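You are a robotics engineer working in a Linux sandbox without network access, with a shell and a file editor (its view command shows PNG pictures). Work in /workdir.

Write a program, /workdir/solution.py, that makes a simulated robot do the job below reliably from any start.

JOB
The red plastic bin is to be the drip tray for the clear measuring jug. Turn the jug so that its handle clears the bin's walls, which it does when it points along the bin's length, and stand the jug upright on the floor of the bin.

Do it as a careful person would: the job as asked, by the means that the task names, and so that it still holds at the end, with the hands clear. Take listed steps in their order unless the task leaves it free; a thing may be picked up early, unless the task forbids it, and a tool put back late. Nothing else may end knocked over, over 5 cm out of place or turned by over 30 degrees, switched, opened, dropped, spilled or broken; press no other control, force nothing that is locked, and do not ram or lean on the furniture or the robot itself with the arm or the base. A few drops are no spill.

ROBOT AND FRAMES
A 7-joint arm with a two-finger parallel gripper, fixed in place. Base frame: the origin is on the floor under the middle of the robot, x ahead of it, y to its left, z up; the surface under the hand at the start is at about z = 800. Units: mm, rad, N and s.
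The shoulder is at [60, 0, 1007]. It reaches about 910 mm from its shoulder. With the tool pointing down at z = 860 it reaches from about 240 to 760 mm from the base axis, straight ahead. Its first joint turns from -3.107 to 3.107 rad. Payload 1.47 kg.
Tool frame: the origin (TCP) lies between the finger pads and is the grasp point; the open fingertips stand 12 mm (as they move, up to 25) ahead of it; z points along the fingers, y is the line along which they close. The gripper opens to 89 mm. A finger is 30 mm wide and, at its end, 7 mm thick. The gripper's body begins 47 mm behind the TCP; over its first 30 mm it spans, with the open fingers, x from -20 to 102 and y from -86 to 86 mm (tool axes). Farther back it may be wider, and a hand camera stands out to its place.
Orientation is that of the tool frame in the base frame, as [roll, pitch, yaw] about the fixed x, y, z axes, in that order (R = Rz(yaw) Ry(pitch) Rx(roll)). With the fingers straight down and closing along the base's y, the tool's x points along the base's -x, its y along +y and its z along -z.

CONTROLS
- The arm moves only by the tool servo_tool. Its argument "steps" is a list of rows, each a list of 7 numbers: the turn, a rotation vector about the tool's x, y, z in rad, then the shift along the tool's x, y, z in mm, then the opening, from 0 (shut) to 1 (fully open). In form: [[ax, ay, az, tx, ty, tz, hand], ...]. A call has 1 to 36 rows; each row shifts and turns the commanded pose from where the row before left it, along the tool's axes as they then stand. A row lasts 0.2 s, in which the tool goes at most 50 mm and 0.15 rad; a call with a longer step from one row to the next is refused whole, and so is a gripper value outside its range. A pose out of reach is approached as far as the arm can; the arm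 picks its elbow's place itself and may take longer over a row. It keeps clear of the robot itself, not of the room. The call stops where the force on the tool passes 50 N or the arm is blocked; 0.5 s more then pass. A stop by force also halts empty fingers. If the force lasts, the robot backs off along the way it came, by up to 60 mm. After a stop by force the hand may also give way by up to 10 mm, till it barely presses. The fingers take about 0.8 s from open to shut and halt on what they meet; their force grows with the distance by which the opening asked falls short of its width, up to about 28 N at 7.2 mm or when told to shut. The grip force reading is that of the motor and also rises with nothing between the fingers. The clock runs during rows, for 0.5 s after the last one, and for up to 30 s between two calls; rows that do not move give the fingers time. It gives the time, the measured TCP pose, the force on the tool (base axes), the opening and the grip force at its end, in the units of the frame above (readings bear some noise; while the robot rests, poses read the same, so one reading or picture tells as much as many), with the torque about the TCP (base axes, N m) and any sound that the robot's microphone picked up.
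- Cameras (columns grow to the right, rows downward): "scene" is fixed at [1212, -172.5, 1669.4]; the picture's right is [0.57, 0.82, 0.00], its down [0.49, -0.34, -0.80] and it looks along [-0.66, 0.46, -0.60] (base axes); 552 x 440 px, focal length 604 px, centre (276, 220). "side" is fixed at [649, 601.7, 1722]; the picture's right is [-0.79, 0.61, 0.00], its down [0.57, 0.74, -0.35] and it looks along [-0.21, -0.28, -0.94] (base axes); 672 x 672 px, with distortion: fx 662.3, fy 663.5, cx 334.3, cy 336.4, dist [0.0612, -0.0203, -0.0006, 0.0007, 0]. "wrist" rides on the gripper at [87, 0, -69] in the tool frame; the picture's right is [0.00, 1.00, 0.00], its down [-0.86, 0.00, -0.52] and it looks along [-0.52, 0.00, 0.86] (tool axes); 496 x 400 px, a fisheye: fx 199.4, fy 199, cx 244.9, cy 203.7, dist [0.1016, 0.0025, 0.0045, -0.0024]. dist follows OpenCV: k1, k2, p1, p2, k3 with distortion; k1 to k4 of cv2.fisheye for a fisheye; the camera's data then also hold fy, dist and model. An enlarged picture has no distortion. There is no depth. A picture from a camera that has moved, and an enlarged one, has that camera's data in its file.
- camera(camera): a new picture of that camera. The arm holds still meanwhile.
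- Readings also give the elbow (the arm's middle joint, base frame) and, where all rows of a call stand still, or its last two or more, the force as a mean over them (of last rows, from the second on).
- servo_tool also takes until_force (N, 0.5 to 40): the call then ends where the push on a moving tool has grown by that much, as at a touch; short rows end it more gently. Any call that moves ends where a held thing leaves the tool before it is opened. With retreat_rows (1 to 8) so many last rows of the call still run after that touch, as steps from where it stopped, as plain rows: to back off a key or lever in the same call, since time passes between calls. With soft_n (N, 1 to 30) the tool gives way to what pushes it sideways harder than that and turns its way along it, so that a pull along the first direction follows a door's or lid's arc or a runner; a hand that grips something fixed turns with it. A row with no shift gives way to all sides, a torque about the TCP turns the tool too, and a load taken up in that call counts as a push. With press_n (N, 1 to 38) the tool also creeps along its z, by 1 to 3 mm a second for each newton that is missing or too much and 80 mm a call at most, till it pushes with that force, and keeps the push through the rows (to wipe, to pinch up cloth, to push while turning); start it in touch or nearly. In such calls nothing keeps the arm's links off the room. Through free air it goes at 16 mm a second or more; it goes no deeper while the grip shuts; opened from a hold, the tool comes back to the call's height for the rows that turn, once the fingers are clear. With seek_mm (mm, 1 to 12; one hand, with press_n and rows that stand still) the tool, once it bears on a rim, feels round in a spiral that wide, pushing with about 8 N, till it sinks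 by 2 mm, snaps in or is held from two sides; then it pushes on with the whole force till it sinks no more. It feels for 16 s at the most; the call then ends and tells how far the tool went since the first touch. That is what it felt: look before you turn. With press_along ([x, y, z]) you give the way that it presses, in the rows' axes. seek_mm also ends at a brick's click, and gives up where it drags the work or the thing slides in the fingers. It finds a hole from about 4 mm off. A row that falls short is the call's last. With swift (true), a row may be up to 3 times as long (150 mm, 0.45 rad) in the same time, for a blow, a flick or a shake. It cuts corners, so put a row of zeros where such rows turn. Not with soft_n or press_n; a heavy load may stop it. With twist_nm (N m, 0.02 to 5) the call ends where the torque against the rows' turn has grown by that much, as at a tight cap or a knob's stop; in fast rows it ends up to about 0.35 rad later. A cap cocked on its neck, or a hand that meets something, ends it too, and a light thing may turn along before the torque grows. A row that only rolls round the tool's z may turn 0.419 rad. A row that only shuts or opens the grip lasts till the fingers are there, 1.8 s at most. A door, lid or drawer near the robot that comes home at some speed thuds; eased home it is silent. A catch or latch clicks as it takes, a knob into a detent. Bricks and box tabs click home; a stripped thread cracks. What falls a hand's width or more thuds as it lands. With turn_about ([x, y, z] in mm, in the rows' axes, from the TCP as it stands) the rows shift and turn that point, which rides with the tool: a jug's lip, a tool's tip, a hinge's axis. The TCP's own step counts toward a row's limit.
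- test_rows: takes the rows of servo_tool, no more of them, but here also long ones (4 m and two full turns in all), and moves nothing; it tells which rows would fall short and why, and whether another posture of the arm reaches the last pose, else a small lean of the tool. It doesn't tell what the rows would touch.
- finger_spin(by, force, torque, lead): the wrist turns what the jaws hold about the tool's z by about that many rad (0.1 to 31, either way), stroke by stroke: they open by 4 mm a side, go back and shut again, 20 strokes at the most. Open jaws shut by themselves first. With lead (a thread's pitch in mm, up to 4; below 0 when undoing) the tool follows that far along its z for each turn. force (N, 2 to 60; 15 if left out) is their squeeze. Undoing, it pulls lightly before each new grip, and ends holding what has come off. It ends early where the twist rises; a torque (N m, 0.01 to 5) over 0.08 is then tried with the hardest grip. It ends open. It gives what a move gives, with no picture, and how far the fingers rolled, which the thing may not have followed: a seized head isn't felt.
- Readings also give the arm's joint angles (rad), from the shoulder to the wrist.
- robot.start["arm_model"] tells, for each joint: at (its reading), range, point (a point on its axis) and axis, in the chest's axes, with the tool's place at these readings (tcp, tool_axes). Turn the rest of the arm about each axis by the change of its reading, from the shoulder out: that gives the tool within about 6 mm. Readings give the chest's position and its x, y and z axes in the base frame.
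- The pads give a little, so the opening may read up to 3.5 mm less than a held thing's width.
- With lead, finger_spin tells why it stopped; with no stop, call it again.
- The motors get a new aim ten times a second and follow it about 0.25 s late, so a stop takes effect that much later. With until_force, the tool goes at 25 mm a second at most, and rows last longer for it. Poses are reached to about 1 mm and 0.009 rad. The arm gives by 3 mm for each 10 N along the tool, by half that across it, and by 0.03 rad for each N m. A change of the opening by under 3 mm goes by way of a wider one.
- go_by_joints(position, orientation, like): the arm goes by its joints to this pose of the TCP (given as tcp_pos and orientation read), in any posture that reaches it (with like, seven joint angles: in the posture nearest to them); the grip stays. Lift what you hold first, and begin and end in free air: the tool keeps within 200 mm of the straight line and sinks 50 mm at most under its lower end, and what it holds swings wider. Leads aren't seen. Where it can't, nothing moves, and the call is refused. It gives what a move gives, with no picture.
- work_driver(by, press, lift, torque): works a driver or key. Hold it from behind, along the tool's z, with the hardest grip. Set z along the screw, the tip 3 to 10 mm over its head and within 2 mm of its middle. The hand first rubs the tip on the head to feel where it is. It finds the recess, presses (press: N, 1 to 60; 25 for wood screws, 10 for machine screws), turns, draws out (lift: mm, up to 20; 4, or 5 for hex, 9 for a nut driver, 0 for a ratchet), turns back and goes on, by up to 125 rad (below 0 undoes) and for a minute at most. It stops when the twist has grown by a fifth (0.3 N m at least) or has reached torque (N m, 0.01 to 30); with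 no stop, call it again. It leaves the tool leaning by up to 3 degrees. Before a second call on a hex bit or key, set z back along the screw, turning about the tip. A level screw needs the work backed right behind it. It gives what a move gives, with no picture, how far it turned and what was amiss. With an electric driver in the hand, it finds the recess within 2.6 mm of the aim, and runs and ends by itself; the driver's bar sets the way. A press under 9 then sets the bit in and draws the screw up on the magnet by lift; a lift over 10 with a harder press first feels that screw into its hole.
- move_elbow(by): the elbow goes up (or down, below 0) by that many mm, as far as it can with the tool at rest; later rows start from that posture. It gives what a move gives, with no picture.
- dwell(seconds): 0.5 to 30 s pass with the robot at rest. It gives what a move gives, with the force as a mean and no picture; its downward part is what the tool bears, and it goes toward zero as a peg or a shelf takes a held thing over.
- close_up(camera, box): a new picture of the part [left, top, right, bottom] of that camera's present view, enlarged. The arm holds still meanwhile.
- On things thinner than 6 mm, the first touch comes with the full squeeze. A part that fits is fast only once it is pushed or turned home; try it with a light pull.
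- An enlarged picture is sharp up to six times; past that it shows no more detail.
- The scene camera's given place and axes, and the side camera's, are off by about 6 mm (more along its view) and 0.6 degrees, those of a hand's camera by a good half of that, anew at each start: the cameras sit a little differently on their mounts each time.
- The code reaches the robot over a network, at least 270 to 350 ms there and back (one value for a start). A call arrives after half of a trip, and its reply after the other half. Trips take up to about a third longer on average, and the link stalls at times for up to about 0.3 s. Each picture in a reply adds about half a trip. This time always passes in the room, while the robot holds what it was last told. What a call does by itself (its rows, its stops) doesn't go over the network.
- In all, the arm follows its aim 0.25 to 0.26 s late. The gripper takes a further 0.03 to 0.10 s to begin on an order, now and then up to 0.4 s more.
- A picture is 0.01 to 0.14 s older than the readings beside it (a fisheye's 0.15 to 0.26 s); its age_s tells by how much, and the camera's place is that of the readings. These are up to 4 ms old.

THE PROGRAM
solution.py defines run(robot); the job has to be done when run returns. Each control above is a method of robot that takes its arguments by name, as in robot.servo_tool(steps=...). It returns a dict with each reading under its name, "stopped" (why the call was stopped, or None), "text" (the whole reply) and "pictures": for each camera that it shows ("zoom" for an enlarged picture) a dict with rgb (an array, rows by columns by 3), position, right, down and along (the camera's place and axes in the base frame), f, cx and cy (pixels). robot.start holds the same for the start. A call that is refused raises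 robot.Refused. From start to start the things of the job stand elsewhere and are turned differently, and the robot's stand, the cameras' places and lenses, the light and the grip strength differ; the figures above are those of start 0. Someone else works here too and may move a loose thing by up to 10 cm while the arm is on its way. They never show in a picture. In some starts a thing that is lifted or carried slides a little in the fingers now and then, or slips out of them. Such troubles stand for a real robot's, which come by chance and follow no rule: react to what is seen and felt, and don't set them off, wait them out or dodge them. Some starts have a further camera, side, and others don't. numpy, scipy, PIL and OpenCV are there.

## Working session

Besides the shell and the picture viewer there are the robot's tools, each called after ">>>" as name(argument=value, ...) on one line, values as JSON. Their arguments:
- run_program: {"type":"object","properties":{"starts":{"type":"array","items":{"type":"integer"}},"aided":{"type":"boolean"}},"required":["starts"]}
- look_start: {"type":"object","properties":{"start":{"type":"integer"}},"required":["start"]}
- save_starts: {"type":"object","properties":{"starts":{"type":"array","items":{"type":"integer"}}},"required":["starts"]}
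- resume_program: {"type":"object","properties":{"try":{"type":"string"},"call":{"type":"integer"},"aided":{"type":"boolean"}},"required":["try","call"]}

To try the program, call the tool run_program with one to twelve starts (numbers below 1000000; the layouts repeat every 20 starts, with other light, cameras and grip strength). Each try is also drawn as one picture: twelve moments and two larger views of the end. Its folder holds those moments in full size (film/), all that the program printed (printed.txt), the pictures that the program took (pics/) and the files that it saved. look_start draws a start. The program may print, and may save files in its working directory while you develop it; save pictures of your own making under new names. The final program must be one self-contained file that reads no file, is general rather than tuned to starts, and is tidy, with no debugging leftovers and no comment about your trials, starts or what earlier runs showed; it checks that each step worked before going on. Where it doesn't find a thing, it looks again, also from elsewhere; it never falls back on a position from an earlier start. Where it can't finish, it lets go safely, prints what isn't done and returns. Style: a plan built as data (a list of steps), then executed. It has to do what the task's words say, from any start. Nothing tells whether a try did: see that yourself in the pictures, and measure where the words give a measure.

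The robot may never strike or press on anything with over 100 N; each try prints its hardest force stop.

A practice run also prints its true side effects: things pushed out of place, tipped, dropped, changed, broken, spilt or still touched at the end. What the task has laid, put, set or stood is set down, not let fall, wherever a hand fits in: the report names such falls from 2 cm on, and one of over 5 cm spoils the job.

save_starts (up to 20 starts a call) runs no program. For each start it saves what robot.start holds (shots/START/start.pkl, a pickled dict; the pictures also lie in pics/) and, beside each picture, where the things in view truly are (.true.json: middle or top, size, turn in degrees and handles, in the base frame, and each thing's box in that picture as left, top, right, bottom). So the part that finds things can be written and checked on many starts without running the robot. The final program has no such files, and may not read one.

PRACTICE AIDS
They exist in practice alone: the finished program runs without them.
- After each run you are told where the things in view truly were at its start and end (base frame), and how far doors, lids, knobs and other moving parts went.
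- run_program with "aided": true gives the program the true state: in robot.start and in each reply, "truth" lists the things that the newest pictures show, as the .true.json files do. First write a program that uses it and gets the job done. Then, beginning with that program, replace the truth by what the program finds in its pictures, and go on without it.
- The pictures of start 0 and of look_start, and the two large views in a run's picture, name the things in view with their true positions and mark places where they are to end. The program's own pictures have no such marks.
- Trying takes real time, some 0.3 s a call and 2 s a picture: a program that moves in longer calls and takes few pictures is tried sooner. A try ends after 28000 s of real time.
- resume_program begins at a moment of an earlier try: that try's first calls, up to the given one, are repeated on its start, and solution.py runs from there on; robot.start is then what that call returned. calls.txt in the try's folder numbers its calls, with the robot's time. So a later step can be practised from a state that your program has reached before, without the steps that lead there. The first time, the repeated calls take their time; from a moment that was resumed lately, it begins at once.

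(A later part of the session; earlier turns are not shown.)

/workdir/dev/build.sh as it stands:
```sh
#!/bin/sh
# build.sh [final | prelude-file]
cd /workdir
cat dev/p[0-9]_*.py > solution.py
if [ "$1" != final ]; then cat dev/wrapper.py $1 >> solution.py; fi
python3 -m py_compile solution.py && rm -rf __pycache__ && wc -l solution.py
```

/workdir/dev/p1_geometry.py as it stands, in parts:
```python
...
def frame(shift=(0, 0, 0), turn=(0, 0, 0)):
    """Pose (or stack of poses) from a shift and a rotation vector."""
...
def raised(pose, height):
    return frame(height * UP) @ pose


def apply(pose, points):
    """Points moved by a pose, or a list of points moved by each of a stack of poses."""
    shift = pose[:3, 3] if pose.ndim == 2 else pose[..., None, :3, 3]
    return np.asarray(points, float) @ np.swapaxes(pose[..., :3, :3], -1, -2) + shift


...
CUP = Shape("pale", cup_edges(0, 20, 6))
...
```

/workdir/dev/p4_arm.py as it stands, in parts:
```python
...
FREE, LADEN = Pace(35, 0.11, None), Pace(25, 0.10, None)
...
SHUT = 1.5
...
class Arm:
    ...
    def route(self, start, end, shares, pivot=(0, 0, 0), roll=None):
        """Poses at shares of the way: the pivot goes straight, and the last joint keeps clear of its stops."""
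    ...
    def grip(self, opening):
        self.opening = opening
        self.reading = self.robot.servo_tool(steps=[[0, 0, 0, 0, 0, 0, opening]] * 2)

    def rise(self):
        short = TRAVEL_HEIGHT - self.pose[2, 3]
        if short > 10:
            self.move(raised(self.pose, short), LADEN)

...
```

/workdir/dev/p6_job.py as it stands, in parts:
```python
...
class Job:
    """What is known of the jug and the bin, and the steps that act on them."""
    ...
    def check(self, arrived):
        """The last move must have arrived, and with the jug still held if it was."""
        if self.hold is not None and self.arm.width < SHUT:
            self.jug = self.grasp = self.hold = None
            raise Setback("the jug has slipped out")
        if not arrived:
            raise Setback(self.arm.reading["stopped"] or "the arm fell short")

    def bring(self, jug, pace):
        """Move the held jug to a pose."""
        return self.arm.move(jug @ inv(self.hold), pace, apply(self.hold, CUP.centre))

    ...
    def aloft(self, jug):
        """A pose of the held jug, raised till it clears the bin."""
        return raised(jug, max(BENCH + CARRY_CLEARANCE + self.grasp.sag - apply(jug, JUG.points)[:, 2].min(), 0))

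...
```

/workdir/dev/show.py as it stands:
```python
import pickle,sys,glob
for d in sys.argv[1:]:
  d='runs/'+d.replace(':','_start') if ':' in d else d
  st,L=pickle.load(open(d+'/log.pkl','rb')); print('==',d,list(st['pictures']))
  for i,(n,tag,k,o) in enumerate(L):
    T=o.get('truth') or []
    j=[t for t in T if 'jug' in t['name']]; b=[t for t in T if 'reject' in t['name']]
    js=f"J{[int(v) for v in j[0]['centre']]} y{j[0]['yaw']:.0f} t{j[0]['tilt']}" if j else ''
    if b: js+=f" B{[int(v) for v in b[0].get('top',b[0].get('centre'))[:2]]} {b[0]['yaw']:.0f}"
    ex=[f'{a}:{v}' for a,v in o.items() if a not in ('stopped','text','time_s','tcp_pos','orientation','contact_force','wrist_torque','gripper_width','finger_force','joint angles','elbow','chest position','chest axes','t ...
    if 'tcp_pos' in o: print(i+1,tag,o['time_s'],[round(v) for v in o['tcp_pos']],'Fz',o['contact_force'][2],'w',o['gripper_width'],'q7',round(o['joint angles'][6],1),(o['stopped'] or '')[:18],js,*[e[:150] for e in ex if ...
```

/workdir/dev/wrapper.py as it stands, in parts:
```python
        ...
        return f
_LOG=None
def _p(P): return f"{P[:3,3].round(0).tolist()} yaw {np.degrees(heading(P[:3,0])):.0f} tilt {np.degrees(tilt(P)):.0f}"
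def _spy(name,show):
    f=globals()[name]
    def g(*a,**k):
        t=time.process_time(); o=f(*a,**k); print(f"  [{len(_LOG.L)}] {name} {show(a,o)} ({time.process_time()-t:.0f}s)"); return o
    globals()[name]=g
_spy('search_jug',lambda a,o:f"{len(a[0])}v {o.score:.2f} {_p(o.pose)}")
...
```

```bash
cd /workdir; cat > dev/drop.py <<'E'
_carry=Job.carry; _done=[]
def carry(self,goal):
    if _done: return _carry(self,goal)
    _done.append(1); arm=self.arm
    rng=np.random.default_rng(int(arm.robot.start['pictures']['wrist']['rgb'].sum()))
    share=rng.uniform(0,0.75); a=rng.uniform(0,6.28); lean=rng.uniform(0.35,0.7)
    J=arm.route(arm.pose,self.aloft(goal)@inv(self.hold),[share],apply(self.hold,CUP.centre))[0]@self.hold
    c=frame(apply(J,CUP.centre)); J=c@frame(turn=lean*np.array([np.cos(a),np.sin(a),0]))@inv(c)@J
    self.bring(raised(J,-10),LADEN)
    if arm.width>SHUT: arm.grip(0.5); arm.rise(); arm.grip(0)
    print('  DROP',round(share,2),round(lean,2))
    self.check(True)
carry.__name__='carry'; Job.carry=carry
E
cat > dev/out.sh <<'E'
#!/bin/sh
for d in /workdir/runs/$1_*; do echo "== $d"; cut -c1-${2:-170} $d/printed.txt; done
E
chmod +x dev/out.sh
python3 - <<'E'
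p='/workdir/dev/wrapper.py'; s=open(p).read()
s=s.replace("_LOG=None\n","""_LOG=None
_print=print
def print(*a):
    if str(a[0]).startswith('  '): _print(*a,file=_F,flush=True)
    else: _print(*a); _print(*a,file=_F,flush=True)
_F=open('debug.txt','w')
""")
open(p,'w').write(s)
E
sed -i 's/printed.txt/debug.txt/' dev/out.sh; dev/build.sh dev/drop.py
```

```text
1062 solution.py
```

>>> run_program(starts=[2,4,5,6,7,8], aided=true)

```text
start 2: the program ran to its end; ended at 735 s after 162 calls; force stops 0; side effects: none; picture: runs/010_start2/film.png
truly, at the start (base frame, mm): measuring jug middle [486.0, 11.0, 872.0], turned -157.0 degrees; reject bin top [508.0, 347.0, 803.0], turned -7.0 degrees; reject bin middle [508.0, 347.0, 845.0], turned -7.0 degrees; bench scale tare button middle [664.0, -20.0, 819.0], slid to -0.0 (shut 0.0, open 2.0)
truly, at the end (base frame, mm): measuring jug middle [511.0, 350.0, 876.0], turned -98.0 degrees; reject bin top [508.0, 347.0, 803.0], turned -7.0 degrees; reject bin middle [508.0, 347.0, 845.0], turned -7.0 degrees; green test button middle [768.0, 327.0, 855.0], slid to -0.0 (shut 0.0, open 4.0); red clear button middle [768.0, 247.0, 855.0], slid to -0.0 (shut 0.0, open 4.0); tester guard lid middle [802.0, 455.0, 898.0], turned to -0.0 degrees (shut 0.0, open 92.0); tester power dial middle [838.0, 327.0, 859.0], turned to -35.0 degrees (shut -35.0, open 35.0); tester mode dial middle [838.0, 247.0, 859.0], turned to -35.0 degrees (shut -35.0, open 35.0)
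truly, parts that move: bench scale tare button slides from 0 (shut) to 2 (open) mm: -0 at the start, -0 to -0 on the way, -0 at the end; coil former turns from 0 (shut) to 360 (open) degrees: 0 at the start, 0 to 0 on the way, 0 at the end; counter reset button slides from 0 (shut) to 4 (open) mm: -0 at the start, -0 to -0 on the way, -0 at the end; red clear button slides from 0 (shut) to 4 (open) mm: -0 at the start, -0 to -0 on the way, -0 at the end; winder crank turns from 0 (shut) to 360 (open) degrees: 0 at the start, 0 to 0 on the way, 0 at the end; tester mode dial turns from -35 (shut) to 35 (open) degrees: -35 at the start, -35 to -35 on the way, -35 at the end; green test button slides from 0 (shut) to 4 (open) mm: -0 at the start, -0 to -0 on the way, -0 at the end; feed spool turns from 0 (shut) to 360 (open) degrees: 0 at the start, 0 to 0 on the way, 0 at the end
Moving the jug into the bin.
Could not carry and turn the jug: the jug has slipped out.
Moving the jug up onto its foot.
Could not bring the hand to the jug: stopped in row 17: the force on the tool changed by as much as was asked; the commanded pose now lies on the row's line, as far along as the tool got.
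Moving the jug to where it can be stood up.
Could not put the fingers in place: stopped in row 13: the force on the tool changed by as much as was asked; the commanded pose now lies on the row's line, as far along as the tool got.
Moving the jug up onto its foot.
Could not bring the hand to the jug: stopped in row 16: the force on the tool changed by as much as was asked; the commanded pose now lies on the row's line, as far along as the tool got.
Moving the jug to where it can be stood up.
Could not lift the jug: the jug has slipped out.
Moving the jug to where it can be stood up.
Moving the jug up onto its foot.
Moving the jug into the bin.
Done: the jug stands in the bin, its handle along the bin's length.

start 4: the program ran to its end; ended at 125 s after 47 calls; force stops 0; side effects: none; picture: runs/010_start4/film.png
truly, at the start (base frame, mm): measuring jug middle [453.0, 102.0, 872.0], turned -59.0 degrees; reject bin top [508.0, 545.0, 803.0], turned -153.0 degrees; reject bin middle [508.0, 545.0, 845.0], turned -153.0 degrees; green test button middle [768.0, 327.0, 855.0], slid to -0.0 (shut 0.0, open 4.0)
truly, at the end (base frame, mm): measuring jug middle [511.0, 541.0, 876.0], turned 115.0 degrees; reject bin top [508.0, 545.0, 803.0], turned -153.0 degrees; reject bin middle [508.0, 545.0, 845.0], turned -153.0 degrees; green test button middle [768.0, 327.0, 855.0], slid to -0.0 (shut 0.0, open 4.0); tester guard lid middle [802.0, 455.0, 898.0], turned to -0.0 degrees (shut 0.0, open 92.0); red clear button middle [768.0, 247.0, 855.0], slid to -0.0 (shut 0.0, open 4.0)
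truly, parts that move: green test button slides from 0 (shut) to 4 (open) mm: -0 at the start, -0 to -0 on the way, -0 at the end; bench scale tare button slides from 0 (shut) to 2 (open) mm: -0 at the start, -0 to -0 on the way, -0 at the end; red clear button slides from 0 (shut) to 4 (open) mm: -0 at the start, -0 to -0 on the way, -0 at the end; tester mode dial turns from -35 (shut) to 35 (open) degrees: -35 at the start, -35 to -35 on the way, -35 at the end; tester power dial turns from -35 (shut) to 35 (open) degrees: -35 at the start, -35 to -35 on the way, -35 at the end; tester guard lid turns from 0 (shut) to 92 (open) degrees: -0 at the start, -0 to -0 on the way, -0 at the end
Moving the jug into the bin.
Could not carry and turn the jug: the jug has slipped out.
Moving the jug into the bin.
Done: the jug stands in the bin, its handle along the bin's length.

start 5: the program ran to its end; ended at 125 s after 47 calls; force stops 0; side effects: none; picture: runs/010_start5/film.png
truly, at the start (base frame, mm): measuring jug middle [455.0, -98.0, 872.0], turned 148.0 degrees; reject bin top [580.0, 312.0, 803.0], turned 154.0 degrees; reject bin middle [580.0, 312.0, 845.0], turned 154.0 degrees; bench scale tare button middle [664.0, -20.0, 819.0], slid to -0.0 (shut 0.0, open 2.0)
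truly, at the end (base frame, mm): measuring jug middle [586.0, 314.0, 876.0], turned -117.0 degrees; reject bin top [580.0, 312.0, 803.0], turned 154.0 degrees; reject bin middle [580.0, 312.0, 845.0], turned 154.0 degrees; red clear button middle [768.0, 247.0, 855.0], slid to -0.0 (shut 0.0, open 4.0); green test button middle [768.0, 327.0, 855.0], slid to -0.0 (shut 0.0, open 4.0); tester guard lid middle [802.0, 455.0, 898.0], turned to -0.0 degrees (shut 0.0, open 92.0); tester mode dial middle [838.0, 247.0, 859.0], turned to -35.0 degrees (shut -35.0, open 35.0); tester power dial middle [838.0, 327.0, 859.0], turned to -35.0 degrees (shut -35.0, open 35.0); bench scale tare button middle [664.0, -20.0, 819.0], slid to -0.0 (shut 0.0, open 2.0); bench scale middle [750.0, 35.0, 809.0], turned -90.0 degrees
truly, parts that move: bench scale tare button slides from 0 (shut) to 2 (open) mm: -0 at the start, -0 to -0 on the way, -0 at the end; coil former turns from 0 (shut) to 360 (open) degrees: 0 at the start, 0 to 0 on the way, 0 at the end; counter reset button slides from 0 (shut) to 4 (open) mm: -0 at the start, -0 to -0 on the way, -0 at the end; red clear button slides from 0 (shut) to 4 (open) mm: -0 at the start, -0 to -0 on the way, -0 at the end; tester mode dial turns from -35 (shut) to 35 (open) degrees: -35 at the start, -35 to -35 on the way, -35 at the end; green test button slides from 0 (shut) to 4 (open) mm: -0 at the start, -0 to -0 on the way, -0 at the end; tester power dial turns from -35 (shut) to 35 (open) degrees: -35 at the start, -35 to -35 on the way, -35 at the end; tester guard lid turns from 0 (shut) to 92 (open) degrees: -0 at the start, -0 to -0 on the way, -0 at the end
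Moving the jug into the bin.
Could not carry and turn the jug: the jug has slipped out.
Moving the jug into the bin.
Done: the jug stands in the bin, its handle along the bin's length.

start 6: the program ran to its end; ended at 257 s after 70 calls; force stops 0; side effects: none; picture: runs/010_start6/film.png
truly, at the start (base frame, mm): measuring jug middle [537.0, -147.0, 872.0], turned 49.0 degrees; reject bin top [624.0, 261.0, 803.0], turned -132.0 degrees; reject bin middle [624.0, 261.0, 845.0], turned -132.0 degrees
truly, at the end (base frame, mm): measuring jug middle [622.0, 264.0, 876.0], turned -40.0 degrees; reject bin top [624.0, 261.0, 803.0], turned -132.0 degrees; reject bin middle [624.0, 261.0, 845.0], turned -132.0 degrees; green test button middle [818.0, 227.0, 855.0], slid to -0.0 (shut 0.0, open 4.0); red clear button middle [818.0, 147.0, 855.0], slid to -0.0 (shut 0.0, open 4.0); tester guard lid middle [852.0, 355.0, 898.0], turned to -0.0 degrees (shut 0.0, open 92.0); tester power dial middle [888.0, 227.0, 859.0], turned to -35.0 degrees (shut -35.0, open 35.0); tester mode dial middle [888.0, 147.0, 859.0], turned to -35.0 degrees (shut -35.0, open 35.0)
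truly, parts that move: bench scale tare button slides from 0 (shut) to 2 (open) mm: -0 at the start, -0 to -0 on the way, -0 at the end; coil former turns from 0 (shut) to 360 (open) degrees: 0 at the start, 0 to 0 on the way, 0 at the end; counter reset button slides from 0 (shut) to 4 (open) mm: -0 at the start, -0 to -0 on the way, -0 at the end; red clear button slides from 0 (shut) to 4 (open) mm: -0 at the start, -0 to -0 on the way, -0 at the end; winder crank turns from 0 (shut) to 360 (open) degrees: 0 at the start, 0 to 0 on the way, 0 at the end; green test button slides from 0 (shut) to 4 (open) mm: -0 at the start, -0 to -0 on the way, -0 at the end; tester mode dial turns from -35 (shut) to 35 (open) degrees: -35 at the start, -35 to -35 on the way, -35 at the end; tester power dial turns from -35 (shut) to 35 (open) degrees: -35 at the start, -35 to -35 on the way, -35 at the end
Moving the jug into the bin.
Could not carry and turn the jug: the jug has slipped out.
Moving the jug up onto its foot.
Moving the jug into the bin.
Done: the jug stands in the bin, its handle along the bin's length.

start 7: the program ran to its end; ended at 123 s after 47 calls; force stops 0; side effects: none; picture: runs/010_start7/film.png
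truly, at the start (base frame, mm): measuring jug middle [404.0, 88.0, 872.0], turned -105.0 degrees; reject bin top [426.0, 344.0, 803.0], turned -16.0 degrees; reject bin middle [426.0, 344.0, 845.0], turned -16.0 degrees; bench scale tare button middle [614.0, -70.0, 819.0], slid to -0.0 (shut 0.0, open 2.0); red clear button middle [718.0, 197.0, 855.0], slid to -0.0 (shut 0.0, open 4.0); bench scale middle [700.0, -15.0, 809.0], turned -90.0 degrees; green test button middle [718.0, 277.0, 855.0], slid to -0.0 (shut 0.0, open 4.0); tester mode dial middle [788.0, 197.0, 859.0], turned to -35.0 degrees (shut -35.0, open 35.0); tester power dial middle [788.0, 277.0, 859.0], turned to -35.0 degrees (shut -35.0, open 35.0)
truly, at the end (base frame, mm): measuring jug middle [426.0, 346.0, 876.0], turned -106.0 degrees; reject bin top [426.0, 344.0, 803.0], turned -15.0 degrees; reject bin middle [426.0, 344.0, 845.0], turned -15.0 degrees; green test button middle [718.0, 277.0, 855.0], slid to -0.0 (shut 0.0, open 4.0); red clear button middle [718.0, 197.0, 855.0], slid to -0.0 (shut 0.0, open 4.0); tester guard lid middle [752.0, 405.0, 898.0], turned to -0.0 degrees (shut 0.0, open 92.0)
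truly, parts that move: bench scale tare button slides from 0 (shut) to 2 (open) mm: -0 at the start, -0 to -0 on the way, -0 at the end; red clear button slides from 0 (shut) to 4 (open) mm: -0 at the start, -0 to -0 on the way, -0 at the end; green test button slides from 0 (shut) to 4 (open) mm: -0 at the start, -0 to -0 on the way, -0 at the end; tester mode dial turns from -35 (shut) to 35 (open) degrees: -35 at the start, -35 to -35 on the way, -35 at the end; tester power dial turns from -35 (shut) to 35 (open) degrees: -35 at the start, -35 to -35 on the way, -35 at the end; tester guard lid turns from 0 (shut) to 92 (open) degrees: -0 at the start, -0 to -0 on the way, -0 at the end; coil former turns from 0 (shut) to 360 (open) degrees: 0 at the start, 0 to 0 on the way, 0 at the end
Moving the jug into the bin.
Could not carry and turn the jug: the jug has slipped out.
Moving the jug into the bin.
Done: the jug stands in the bin, its handle along the bin's length.

start 8: the program crashed; ended at 69 s after 28 calls; force stops 0; side effects: jug is still touched; picture: runs/010_start8/film.png
truly, at the start (base frame, mm): measuring jug middle [481.0, 128.0, 872.0], turned 161.0 degrees; reject bin top [610.0, 362.0, 803.0], turned 167.0 degrees; reject bin middle [610.0, 362.0, 845.0], turned 167.0 degrees
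truly, at the end (base frame, mm): measuring jug middle [562.0, 214.0, 946.0], turned -142.0 degrees; reject bin top [612.0, 370.0, 803.0], turned 167.0 degrees; reject bin middle [612.0, 370.0, 845.0], turned 167.0 degrees; red clear button middle [768.0, 197.0, 855.0], slid to -0.0 (shut 0.0, open 4.0); green test button middle [768.0, 277.0, 855.0], slid to -0.0 (shut 0.0, open 4.0); tester guard lid middle [802.0, 405.0, 898.0], turned to -0.0 degrees (shut 0.0, open 92.0); tester mode dial middle [838.0, 197.0, 859.0], turned to -35.0 degrees (shut -35.0, open 35.0); tester power dial middle [838.0, 277.0, 859.0], turned to -35.0 degrees (shut -35.0, open 35.0); bench scale tare button middle [664.0, -70.0, 819.0], slid to -0.0 (shut 0.0, open 2.0); bench scale middle [750.0, -15.0, 809.0], turned -90.0 degrees
truly, parts that move: bench scale tare button slides from 0 (shut) to 2 (open) mm: -0 at the start, -0 to -0 on the way, -0 at the end; red clear button slides from 0 (shut) to 4 (open) mm: -0 at the start, -0 to -0 on the way, -0 at the end; green test button slides from 0 (shut) to 4 (open) mm: -0 at the start, -0 to -0 on the way, -0 at the end; tester mode dial turns from -35 (shut) to 35 (open) degrees: -35 at the start, -35 to -35 on the way, -35 at the end; tester power dial turns from -35 (shut) to 35 (open) degrees: -35 at the start, -35 to -35 on the way, -35 at the end; tester guard lid turns from 0 (shut) to 92 (open) degrees: -0 at the start, -0 to -0 on the way, -0 at the end
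Moving the jug into the bin.
Could not bring the hand to the jug: the jug is not seen where it was.
Moving the jug into the bin.
Traceback (most recent call last):
  File "solution.py", line 1047, in run
    _run(r)
    ~~~~^^^
  File "solution.py", line 989, in run
    if not execute(job, build_plan(move)):
           ~~~~~~~^^^^^^^^^^^^^^^^^^^^^^^
  File "solution.py", line 1026, in execute
    if not _execute(job,[step]): return False
           ~~~~~~~~^^^^^^^^^^^^
  File "solution.py", line 958, in execute
    step.action(job, *step.arguments)
    ~~~~~~~~~~~^^^^^^^^^^^^^^^^^^^^^^
  File "solution.py", line 885, in line_up
    goal = places[np.argmin(costs + [2 * gap(place, self.goal)[1] for place in places])]
                                         ~~~^^^^^^^^^^^^^^^^^^
  File "solution.py", line 75, in gap
    return norm(a[:3, 3] - b[:3, 3]), norm(rotvec(inv(a) @ b))
                           ~^^^^^^^
TypeError: 'NoneType' object is not subscriptable
```

```bash
cd /workdir; cut -c1-150 runs/010_start2/debug.txt | sed -n 5,70p; python3 dev/show.py 010:2 | cut -c1-130 | grep -v find_jug | sed -n 10,60p; cut -c1-150 runs/010_start8/debug.txt | head -12
```

```text
  [10] again 0.46 gap [1.08 0.  ]
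  [13] again 0.34 gap [0.47 0.03]
  [16] fit_held_jug 0.29 nominal 0.06 gap [10.11  0.09] (2s)
  DROP 0.24 0.48
Could not carry and turn the jug: the jug has slipped out.
  [24] search_jug 1v 0.22 [689.0, -2.0, 800.0] yaw -160 tilt 0 (2s)
  [28] search_jug 3v 0.55 [573.0, -27.0, 849.0] yaw -147 tilt 86 (35s)
  [29] fit_bin 0.68 [509.0, 344.0, 800.0] yaw 83 tilt 0 (3s)
  [30] move grasp 19 cost 7.2 effort 16.7+0.0 lean 76>52 end [520.0, -30.0, 800.0] yaw -120 tilt 0 ok True 
Moving the jug up onto its foot.
Could not bring the hand to the jug: stopped in row 17: the force on the tool changed by as much as was asked; the commanded pose now lies on the row'
  [36] search_jug 1v 0.19 [612.0, -88.0, 800.0] yaw 166 tilt 0 (2s)
  [40] search_jug 3v 0.54 [573.0, -27.0, 850.0] yaw -147 tilt 86 (33s)
  [41] fit_bin 0.72 [508.0, 343.0, 800.0] yaw 83 tilt 0 (3s)
  [42] move grasp 205 cost 10.0 effort 9.0+4.7 lean 29>29 end [500.0, -28.0, 851.0] yaw -178 tilt 86 ok True 
Moving the jug to where it can be stood up.
  [46] again 0.41 gap [1.03 0.  ]
Could not put the fingers in place: stopped in row 13: the force on the tool changed by as much as was asked; the commanded pose now lies on the row's
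  [52] search_jug 1v 0.21 [611.0, -89.0, 800.0] yaw 72 tilt 0 (2s)
  [56] search_jug 3v 0.54 [573.0, -27.0, 849.0] yaw -147 tilt 86 (33s)
  [57] fit_bin 0.71 [508.0, 342.0, 800.0] yaw 83 tilt 0 (3s)
  [58] move grasp 21 cost 5.6 effort 18.5+0.0 lean 90>42 end [520.0, -30.0, 800.0] yaw -90 tilt 0 ok False would fall short: row 4, 5, 6, 7, 8, 9, 10,
  [59] move grasp 20 cost 7.6 effort 17.8+0.0 lean 92>52 end [520.0, -30.0, 800.0] yaw -90 tilt 0 ok False would fall short: row 4, 5, 6, 7, 8, 9, 10,
  [60] move grasp 19 cost 7.2 effort 16.7+0.0 lean 76>52 end [520.0, -30.0, 800.0] yaw -120 tilt 0 ok True 
Moving the jug up onto its foot.
Could not bring the hand to the jug: stopped in row 16: the force on the tool changed by as much as was asked; the commanded pose now lies on the row'
  [66] search_jug 1v 0.22 [612.0, -88.0, 800.0] yaw 72 tilt 0 (2s)
  [70] search_jug 3v 0.54 [573.0, -27.0, 849.0] yaw -147 tilt 86 (33s)
  [71] fit_bin 0.71 [509.0, 344.0, 800.0] yaw 83 tilt 0 (2s)
  [72] move grasp 21 cost 5.6 effort 17.8+0.0 lean 90>42 end [520.0, -30.0, 800.0] yaw -90 tilt 0 ok False would fall short: row 4, 5, 6, 7, 8, 9, 10,
  [73] move grasp 20 cost 7.6 effort 17.6+0.0 lean 92>52 end [520.0, -30.0, 800.0] yaw -90 tilt 0 ok False would fall short: row 4, 5, 6, 7, 8, 9, 10,
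  [74] move grasp 205 cost 10.0 effort 8.7+3.3 lean 28>28 end [500.0, -28.0, 851.0] yaw -178 tilt 86 ok True 
Moving the jug to where it can be stood up.
  [78] again 0.40 gap [0.07 0.01]
  [81] again 0.33 gap [1.55 0.01]
Could not lift the jug: the jug has slipped out.
  [89] search_jug 1v 0.22 [690.0, 1.0, 800.0] yaw -28 tilt 0 (2s)
  [93] search_jug 3v 0.53 [568.0, -14.0, 849.0] yaw -145 tilt 86 (34s)
  [94] fit_bin 0.71 [508.0, 344.0, 800.0] yaw 83 tilt 0 (2s)
  [95] move grasp 205 cost 10.0 effort 0.0+0.0 lean 13>13 end [510.0, -8.0, 851.0] yaw -179 tilt 86 ok True 
Moving the jug to where it can be stood up.
  [99] again 0.42 gap [0.51 0.01]
  [102] again 0.33 gap [0.34 0.01]
  [105] fit_held_jug 0.20 nominal 0.06 gap [17.24  0.19] (2s)
  [114] search_jug 1v 0.21 [504.0, -76.0, 800.0] yaw 36 tilt 0 (2s)
  [118] search_jug 3v 0.65 [506.0, -4.0, 848.0] yaw -177 tilt 86 (31s)
  [119] fit_bin 0.61 [508.0, 343.0, 800.0] yaw 83 tilt 0 (2s)
  [120] move grasp 55 cost 0.3 effort 2.3+0.0 lean 85>11 end [470.0, -130.0, 800.0] yaw 180 tilt 0 ok True 
Moving the jug up onto its foot.
  [124] again 0.26 gap [1.86 0.  ]
  [127] again 0.23 gap [0.99 0.  ]
  [132] fit_held_jug 0.38 nominal 0.25 gap [1.89 0.02] (2s)
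  [140] search_jug 1v 0.49 [471.0, -129.0, 800.0] yaw 179 tilt 0 (2s)
  [141] fit_bin 0.51 [508.0, 345.0, 800.0] yaw 82 tilt 0 (2s)
  [142] move grasp 137 cost 0.3 effort 0.0+0.0 lean 11>11 end [510.0, 363.0, 804.0] yaw -98 tilt 0 ok True 
Moving the jug into the bin.
  [145] again 0.44 gap [0.84 0.  ]
  [148] again 0.33 gap [0.48 0.04]
  [151] fit_held_jug 0.31 nominal 0.24 gap [3.39 0.03] (2s)
  [153] fit_held_jug 0.24 nominal 0.17 gap [2.19 0.02] (2s)
  [153] fit_bin 0.56 [510.0, 346.0, 800.0] yaw 84 tilt 0 (2s)
  [161] search_jug 1v 0.45 [514.0, 364.0, 800.0] yaw -99 tilt 0 (2s)
  [162] fit_bin 0.58 [507.0, 345.0, 800.0] yaw 83 tilt 0 (2s)
Done: the jug stands in the bin, its handle along the bin's length.
19 carry 49.7 [510, 50, 1035] Fz -0.7 w 0.1 q7 -0.6  J[599, -95, 848] y-147 t86 B[508, 347] -7
31 approach 137.7 [675, -184, 1041] Fz 1.2 w 48.3 q7 -0.4  J[599, -95, 848] y-147 t86 B[508, 347] -7
32 approach 139.2 [675, -184, 1041] Fz 1.2 w 48.3 q7 -0.4  J[599, -95, 848] y-147 t86 B[508, 347] -7 out of reach, approached as f
33 approach 143.5 [676, -184, 971] Fz 1.6 w 48.3 q7 -0.5 stopped in row 17: J[599, -95, 848] y-147 t86 B[508, 347] -7
34 approach 145.1 [676, -184, 1041] Fz 0.2 w 48.3 q7 -0.4  J[599, -95, 848] y-147 t86 B[508, 347] -7
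43 approach 205.3 [504, -151, 1039] Fz 0.6 w 28.1 q7 0.3  J[599, -95, 848] y-147 t86 B[508, 347] -7
44 approach 206.4 [504, -151, 1039] Fz -0.8 w 28.1 q7 0.3  J[599, -95, 848] y-147 t86 B[508, 347] -7 out of reach, approached as f
45 approach 213.8 [503, -149, 880] Fz 0.7 w 28.1 q7 -0.1  J[599, -95, 848] y-147 t86 B[508, 347] -7
47 reach_in 216.8 [505, -150, 878] Fz -0.8 w 28.1 q7 -0.1  J[599, -95, 848] y-147 t86 B[508, 347] -7
48 reach_in 220.3 [526, -139, 832] Fz 0.5 w 28.1 q7 -0.2 stopped in row 13: J[599, -95, 848] y-147 t86 B[508, 347] -7
49 let_go 223.9 [501, -152, 885] Fz 0.5 w 28.1 q7 -0.1  J[599, -95, 848] y-147 t86 B[508, 347] -7
50 let_go 226.3 [501, -152, 1039] Fz 0.1 w 28.1 q7 0.3  J[599, -95, 848] y-147 t86 B[508, 347] -7
61 approach 293.4 [675, -184, 1041] Fz 0.3 w 48.6 q7 -0.4  J[599, -95, 848] y-147 t86 B[508, 347] -7
62 approach 294.6 [675, -184, 1040] Fz -0.1 w 48.6 q7 -0.4  J[599, -95, 848] y-147 t86 B[508, 347] -7 out of reach, approached as 
63 approach 298.6 [675, -184, 972] Fz 0.8 w 48.6 q7 -0.5 stopped in row 16: J[599, -95, 848] y-147 t86 B[508, 347] -7
64 approach 300.3 [674, -183, 1040] Fz 0.0 w 48.6 q7 -0.4  J[599, -95, 848] y-147 t86 B[508, 347] -7
75 approach 371.5 [504, -151, 1039] Fz 0.3 w 28.3 q7 0.3  J[599, -95, 848] y-147 t86 B[508, 347] -7
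76 approach 372.6 [505, -150, 1039] Fz 0.5 w 28.3 q7 0.3  J[599, -95, 848] y-147 t86 B[508, 347] -7 out of reach, approached as fa
77 approach 380.1 [502, -150, 879] Fz 0.4 w 28.3 q7 -0.1  J[599, -95, 848] y-147 t86 B[508, 347] -7
79 reach_in 383.2 [504, -150, 880] Fz 0.5 w 28.3 q7 -0.1  J[599, -95, 848] y-147 t86 B[508, 347] -7
80 reach_in 386.8 [529, -139, 832] Fz 2.0 w 28.3 q7 -0.2 stopped in row 14: J[599, -95, 848] y-147 t86 B[508, 347] -7
82 pinch 390.3 [529, -139, 832] Fz 1.1 w 10.0 q7 -0.2  J[597, -92, 849] y-144 t86 B[508, 347] -7
83 lift 392.9 [527, -140, 995] Fz 0.4 w 0.1 q7 0.3 stopped in row 8:  J[595, -82, 851] y-145 t86 B[508, 347] -7
84 lift 394.5 [527, -140, 1042] Fz 0.6 w 0.1 q7 0.4  J[597, -81, 851] y-145 t86 B[508, 347] -7
96 approach 500.6 [516, -132, 1039] Fz -0.1 w 28.1 q7 0.6  J[597, -81, 851] y-145 t86 B[508, 347] -7
97 approach 501.7 [516, -132, 1039] Fz -0.5 w 28.1 q7 0.6  J[597, -81, 851] y-145 t86 B[508, 347] -7 out of reach, approached as f
98 approach 507.9 [514, -132, 912] Fz 0.3 w 28.1 q7 0.5  J[597, -81, 851] y-145 t86 B[508, 347] -7
100 reach_in 511.1 [515, -132, 911] Fz 0.5 w 28.1 q7 0.5  J[597, -81, 851] y-145 t86 B[508, 347] -7
101 reach_in 514.5 [528, -128, 852] Fz 1.1 w 28.1 q7 0.4  J[597, -81, 851] y-145 t86 B[508, 347] -7
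103 pinch 517.9 [528, -128, 852] Fz -0.6 w 10.0 q7 0.4  J[594, -79, 851] y-143 t86 B[508, 347] -7
104 lift 520.5 [527, -128, 1023] Fz -2.1 w 10.0 q7 0.6  J[595, -77, 1012] y-143 t85 B[508, 347] -7
106 carry 525.5 [412, -80, 1023] Fz -0.8 w 10.0 q7 1.3  J[496, -75, 1007] y-177 t85 B[508, 347] -7
107 lower 530.1 [412, -79, 935] Fz -1.8 w 10.0 q7 1.3  J[497, -74, 919] y-177 t85 B[508, 347] -7
108 touch_down 535.0 [412, -80, 887] Fz -2.5 w 10.0 q7 1.3  J[496, -76, 872] y-178 t85 B[508, 347] -7
109 touch_down 538.6 [411, -81, 857] Fz -1.0 w 10.0 q7 1.3 stopped in row 14: J[494, -76, 851] y-177 t86 B[508, 347] -7
110 let_go 540.2 [411, -81, 857] Fz -0.4 w 28.4 q7 1.3  J[495, -76, 851] y-178 t86 B[508, 347] -7
111 let_go 543.9 [398, -77, 916] Fz -0.7 w 28.4 q7 1.3  J[495, -76, 851] y-178 t86 B[508, 347] -7
112 let_go 545.9 [398, -76, 1038] Fz -0.1 w 28.4 q7 1.3  J[495, -76, 851] y-178 t86 B[508, 347] -7
121 approach 621.9 [497, -194, 1040] Fz -0.1 w 48.3 q7 -1.1  J[495, -76, 851] y-178 t86 B[508, 347] -7
122 approach 623.3 [497, -194, 1039] Fz -0.3 w 48.3 q7 -1.0  J[495, -76, 851] y-178 t86 B[508, 347] -7 out of reach, approached as
123 approach 629.4 [499, -193, 915] Fz 0.2 w 48.3 q7 -1.2  J[495, -76, 851] y-178 t86 B[508, 347] -7
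125 reach_in 632.4 [498, -191, 915] Fz -0.1 w 48.3 q7 -1.2  J[495, -76, 851] y-178 t86 B[508, 347] -7
126 reach_in 636.4 [498, -119, 911] Fz 0.1 w 48.3 q7 -1.3  J[495, -76, 851] y-178 t86 B[508, 347] -7
128 pinch 640.3 [497, -119, 911] Fz 0.0 w 6.4 q7 -1.3  J[497, -76, 851] y-177 t86 B[508, 347] -7
129 tip_up 645.7 [493, -25, 958] Fz -1.1 w 6.4 q7 -1.0  J[495, -28, 885] y-169 t48 B[508, 347] -7
130 tip_up 650.9 [492, 73, 939] Fz -2.5 w 5.8 q7 -0.3  J[494, 26, 882] y-165 t11 B[508, 347] -7
131 lift 653.0 [490, 71, 1059] Fz -0.9 w 5.8 q7 -0.2  J[492, 25, 1001] y-165 t11 B[508, 347] -7
133 carry 658.2 [468, -74, 1036] Fz -1.3 w 5.8 q7 -0.1  J[455, -130, 989] y180 t1 B[508, 347] -7
134 lower 662.8 [470, -73, 951] Fz -1.6 w 5.8 q7 -0.1  J[457, -128, 904] y180 t1 B[508, 347] -7
135 touch_down 666.8 [470, -74, 920] Fz 0.2 w 5.8 q7 -0.1 stopped in row 16: J[456, -129, 873] y179 t0 B[508, 347] -7
136 let_go 668.4 [470, -74, 920] Fz -0.1 w 36.0 q7 -0.1  J[456, -129, 872] y179 t0 B[508, 347] -7
  [5] search_jug 1v 0.59 [496.0, 125.0, 800.0] yaw 161 tilt 0 (2s)
  [6] fit_bin 0.53 [611.0, 362.0, 800.0] yaw 76 tilt 0 (3s)
  [7] move grasp 55 cost 0.3 effort 0.0+0.0 lean 11>11 end [615.0, 379.0, 804.0] yaw -104 tilt 0 ok True 
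Moving the jug into the bin.
  [10] again 0.04 gap [4.06 0.05]
Could not bring the hand to the jug: the jug is not seen where it was.
  [13] search_jug 1v 0.55 [508.0, 47.0, 800.0] yaw 162 tilt 0 (2s)
  [14] fit_bin 0.53 [611.0, 361.0, 800.0] yaw 77 tilt 0 (3s)
  [15] move grasp 55 cost 0.3 effort 0.0+0.0 lean 11>11 end [615.0, 379.0, 804.0] yaw -103 tilt 0 ok True 
Moving the jug into the bin.
  [18] again 0.45 gap [0.36 0.01]
  [21] again 0.39 gap [0.76 0.01]
```

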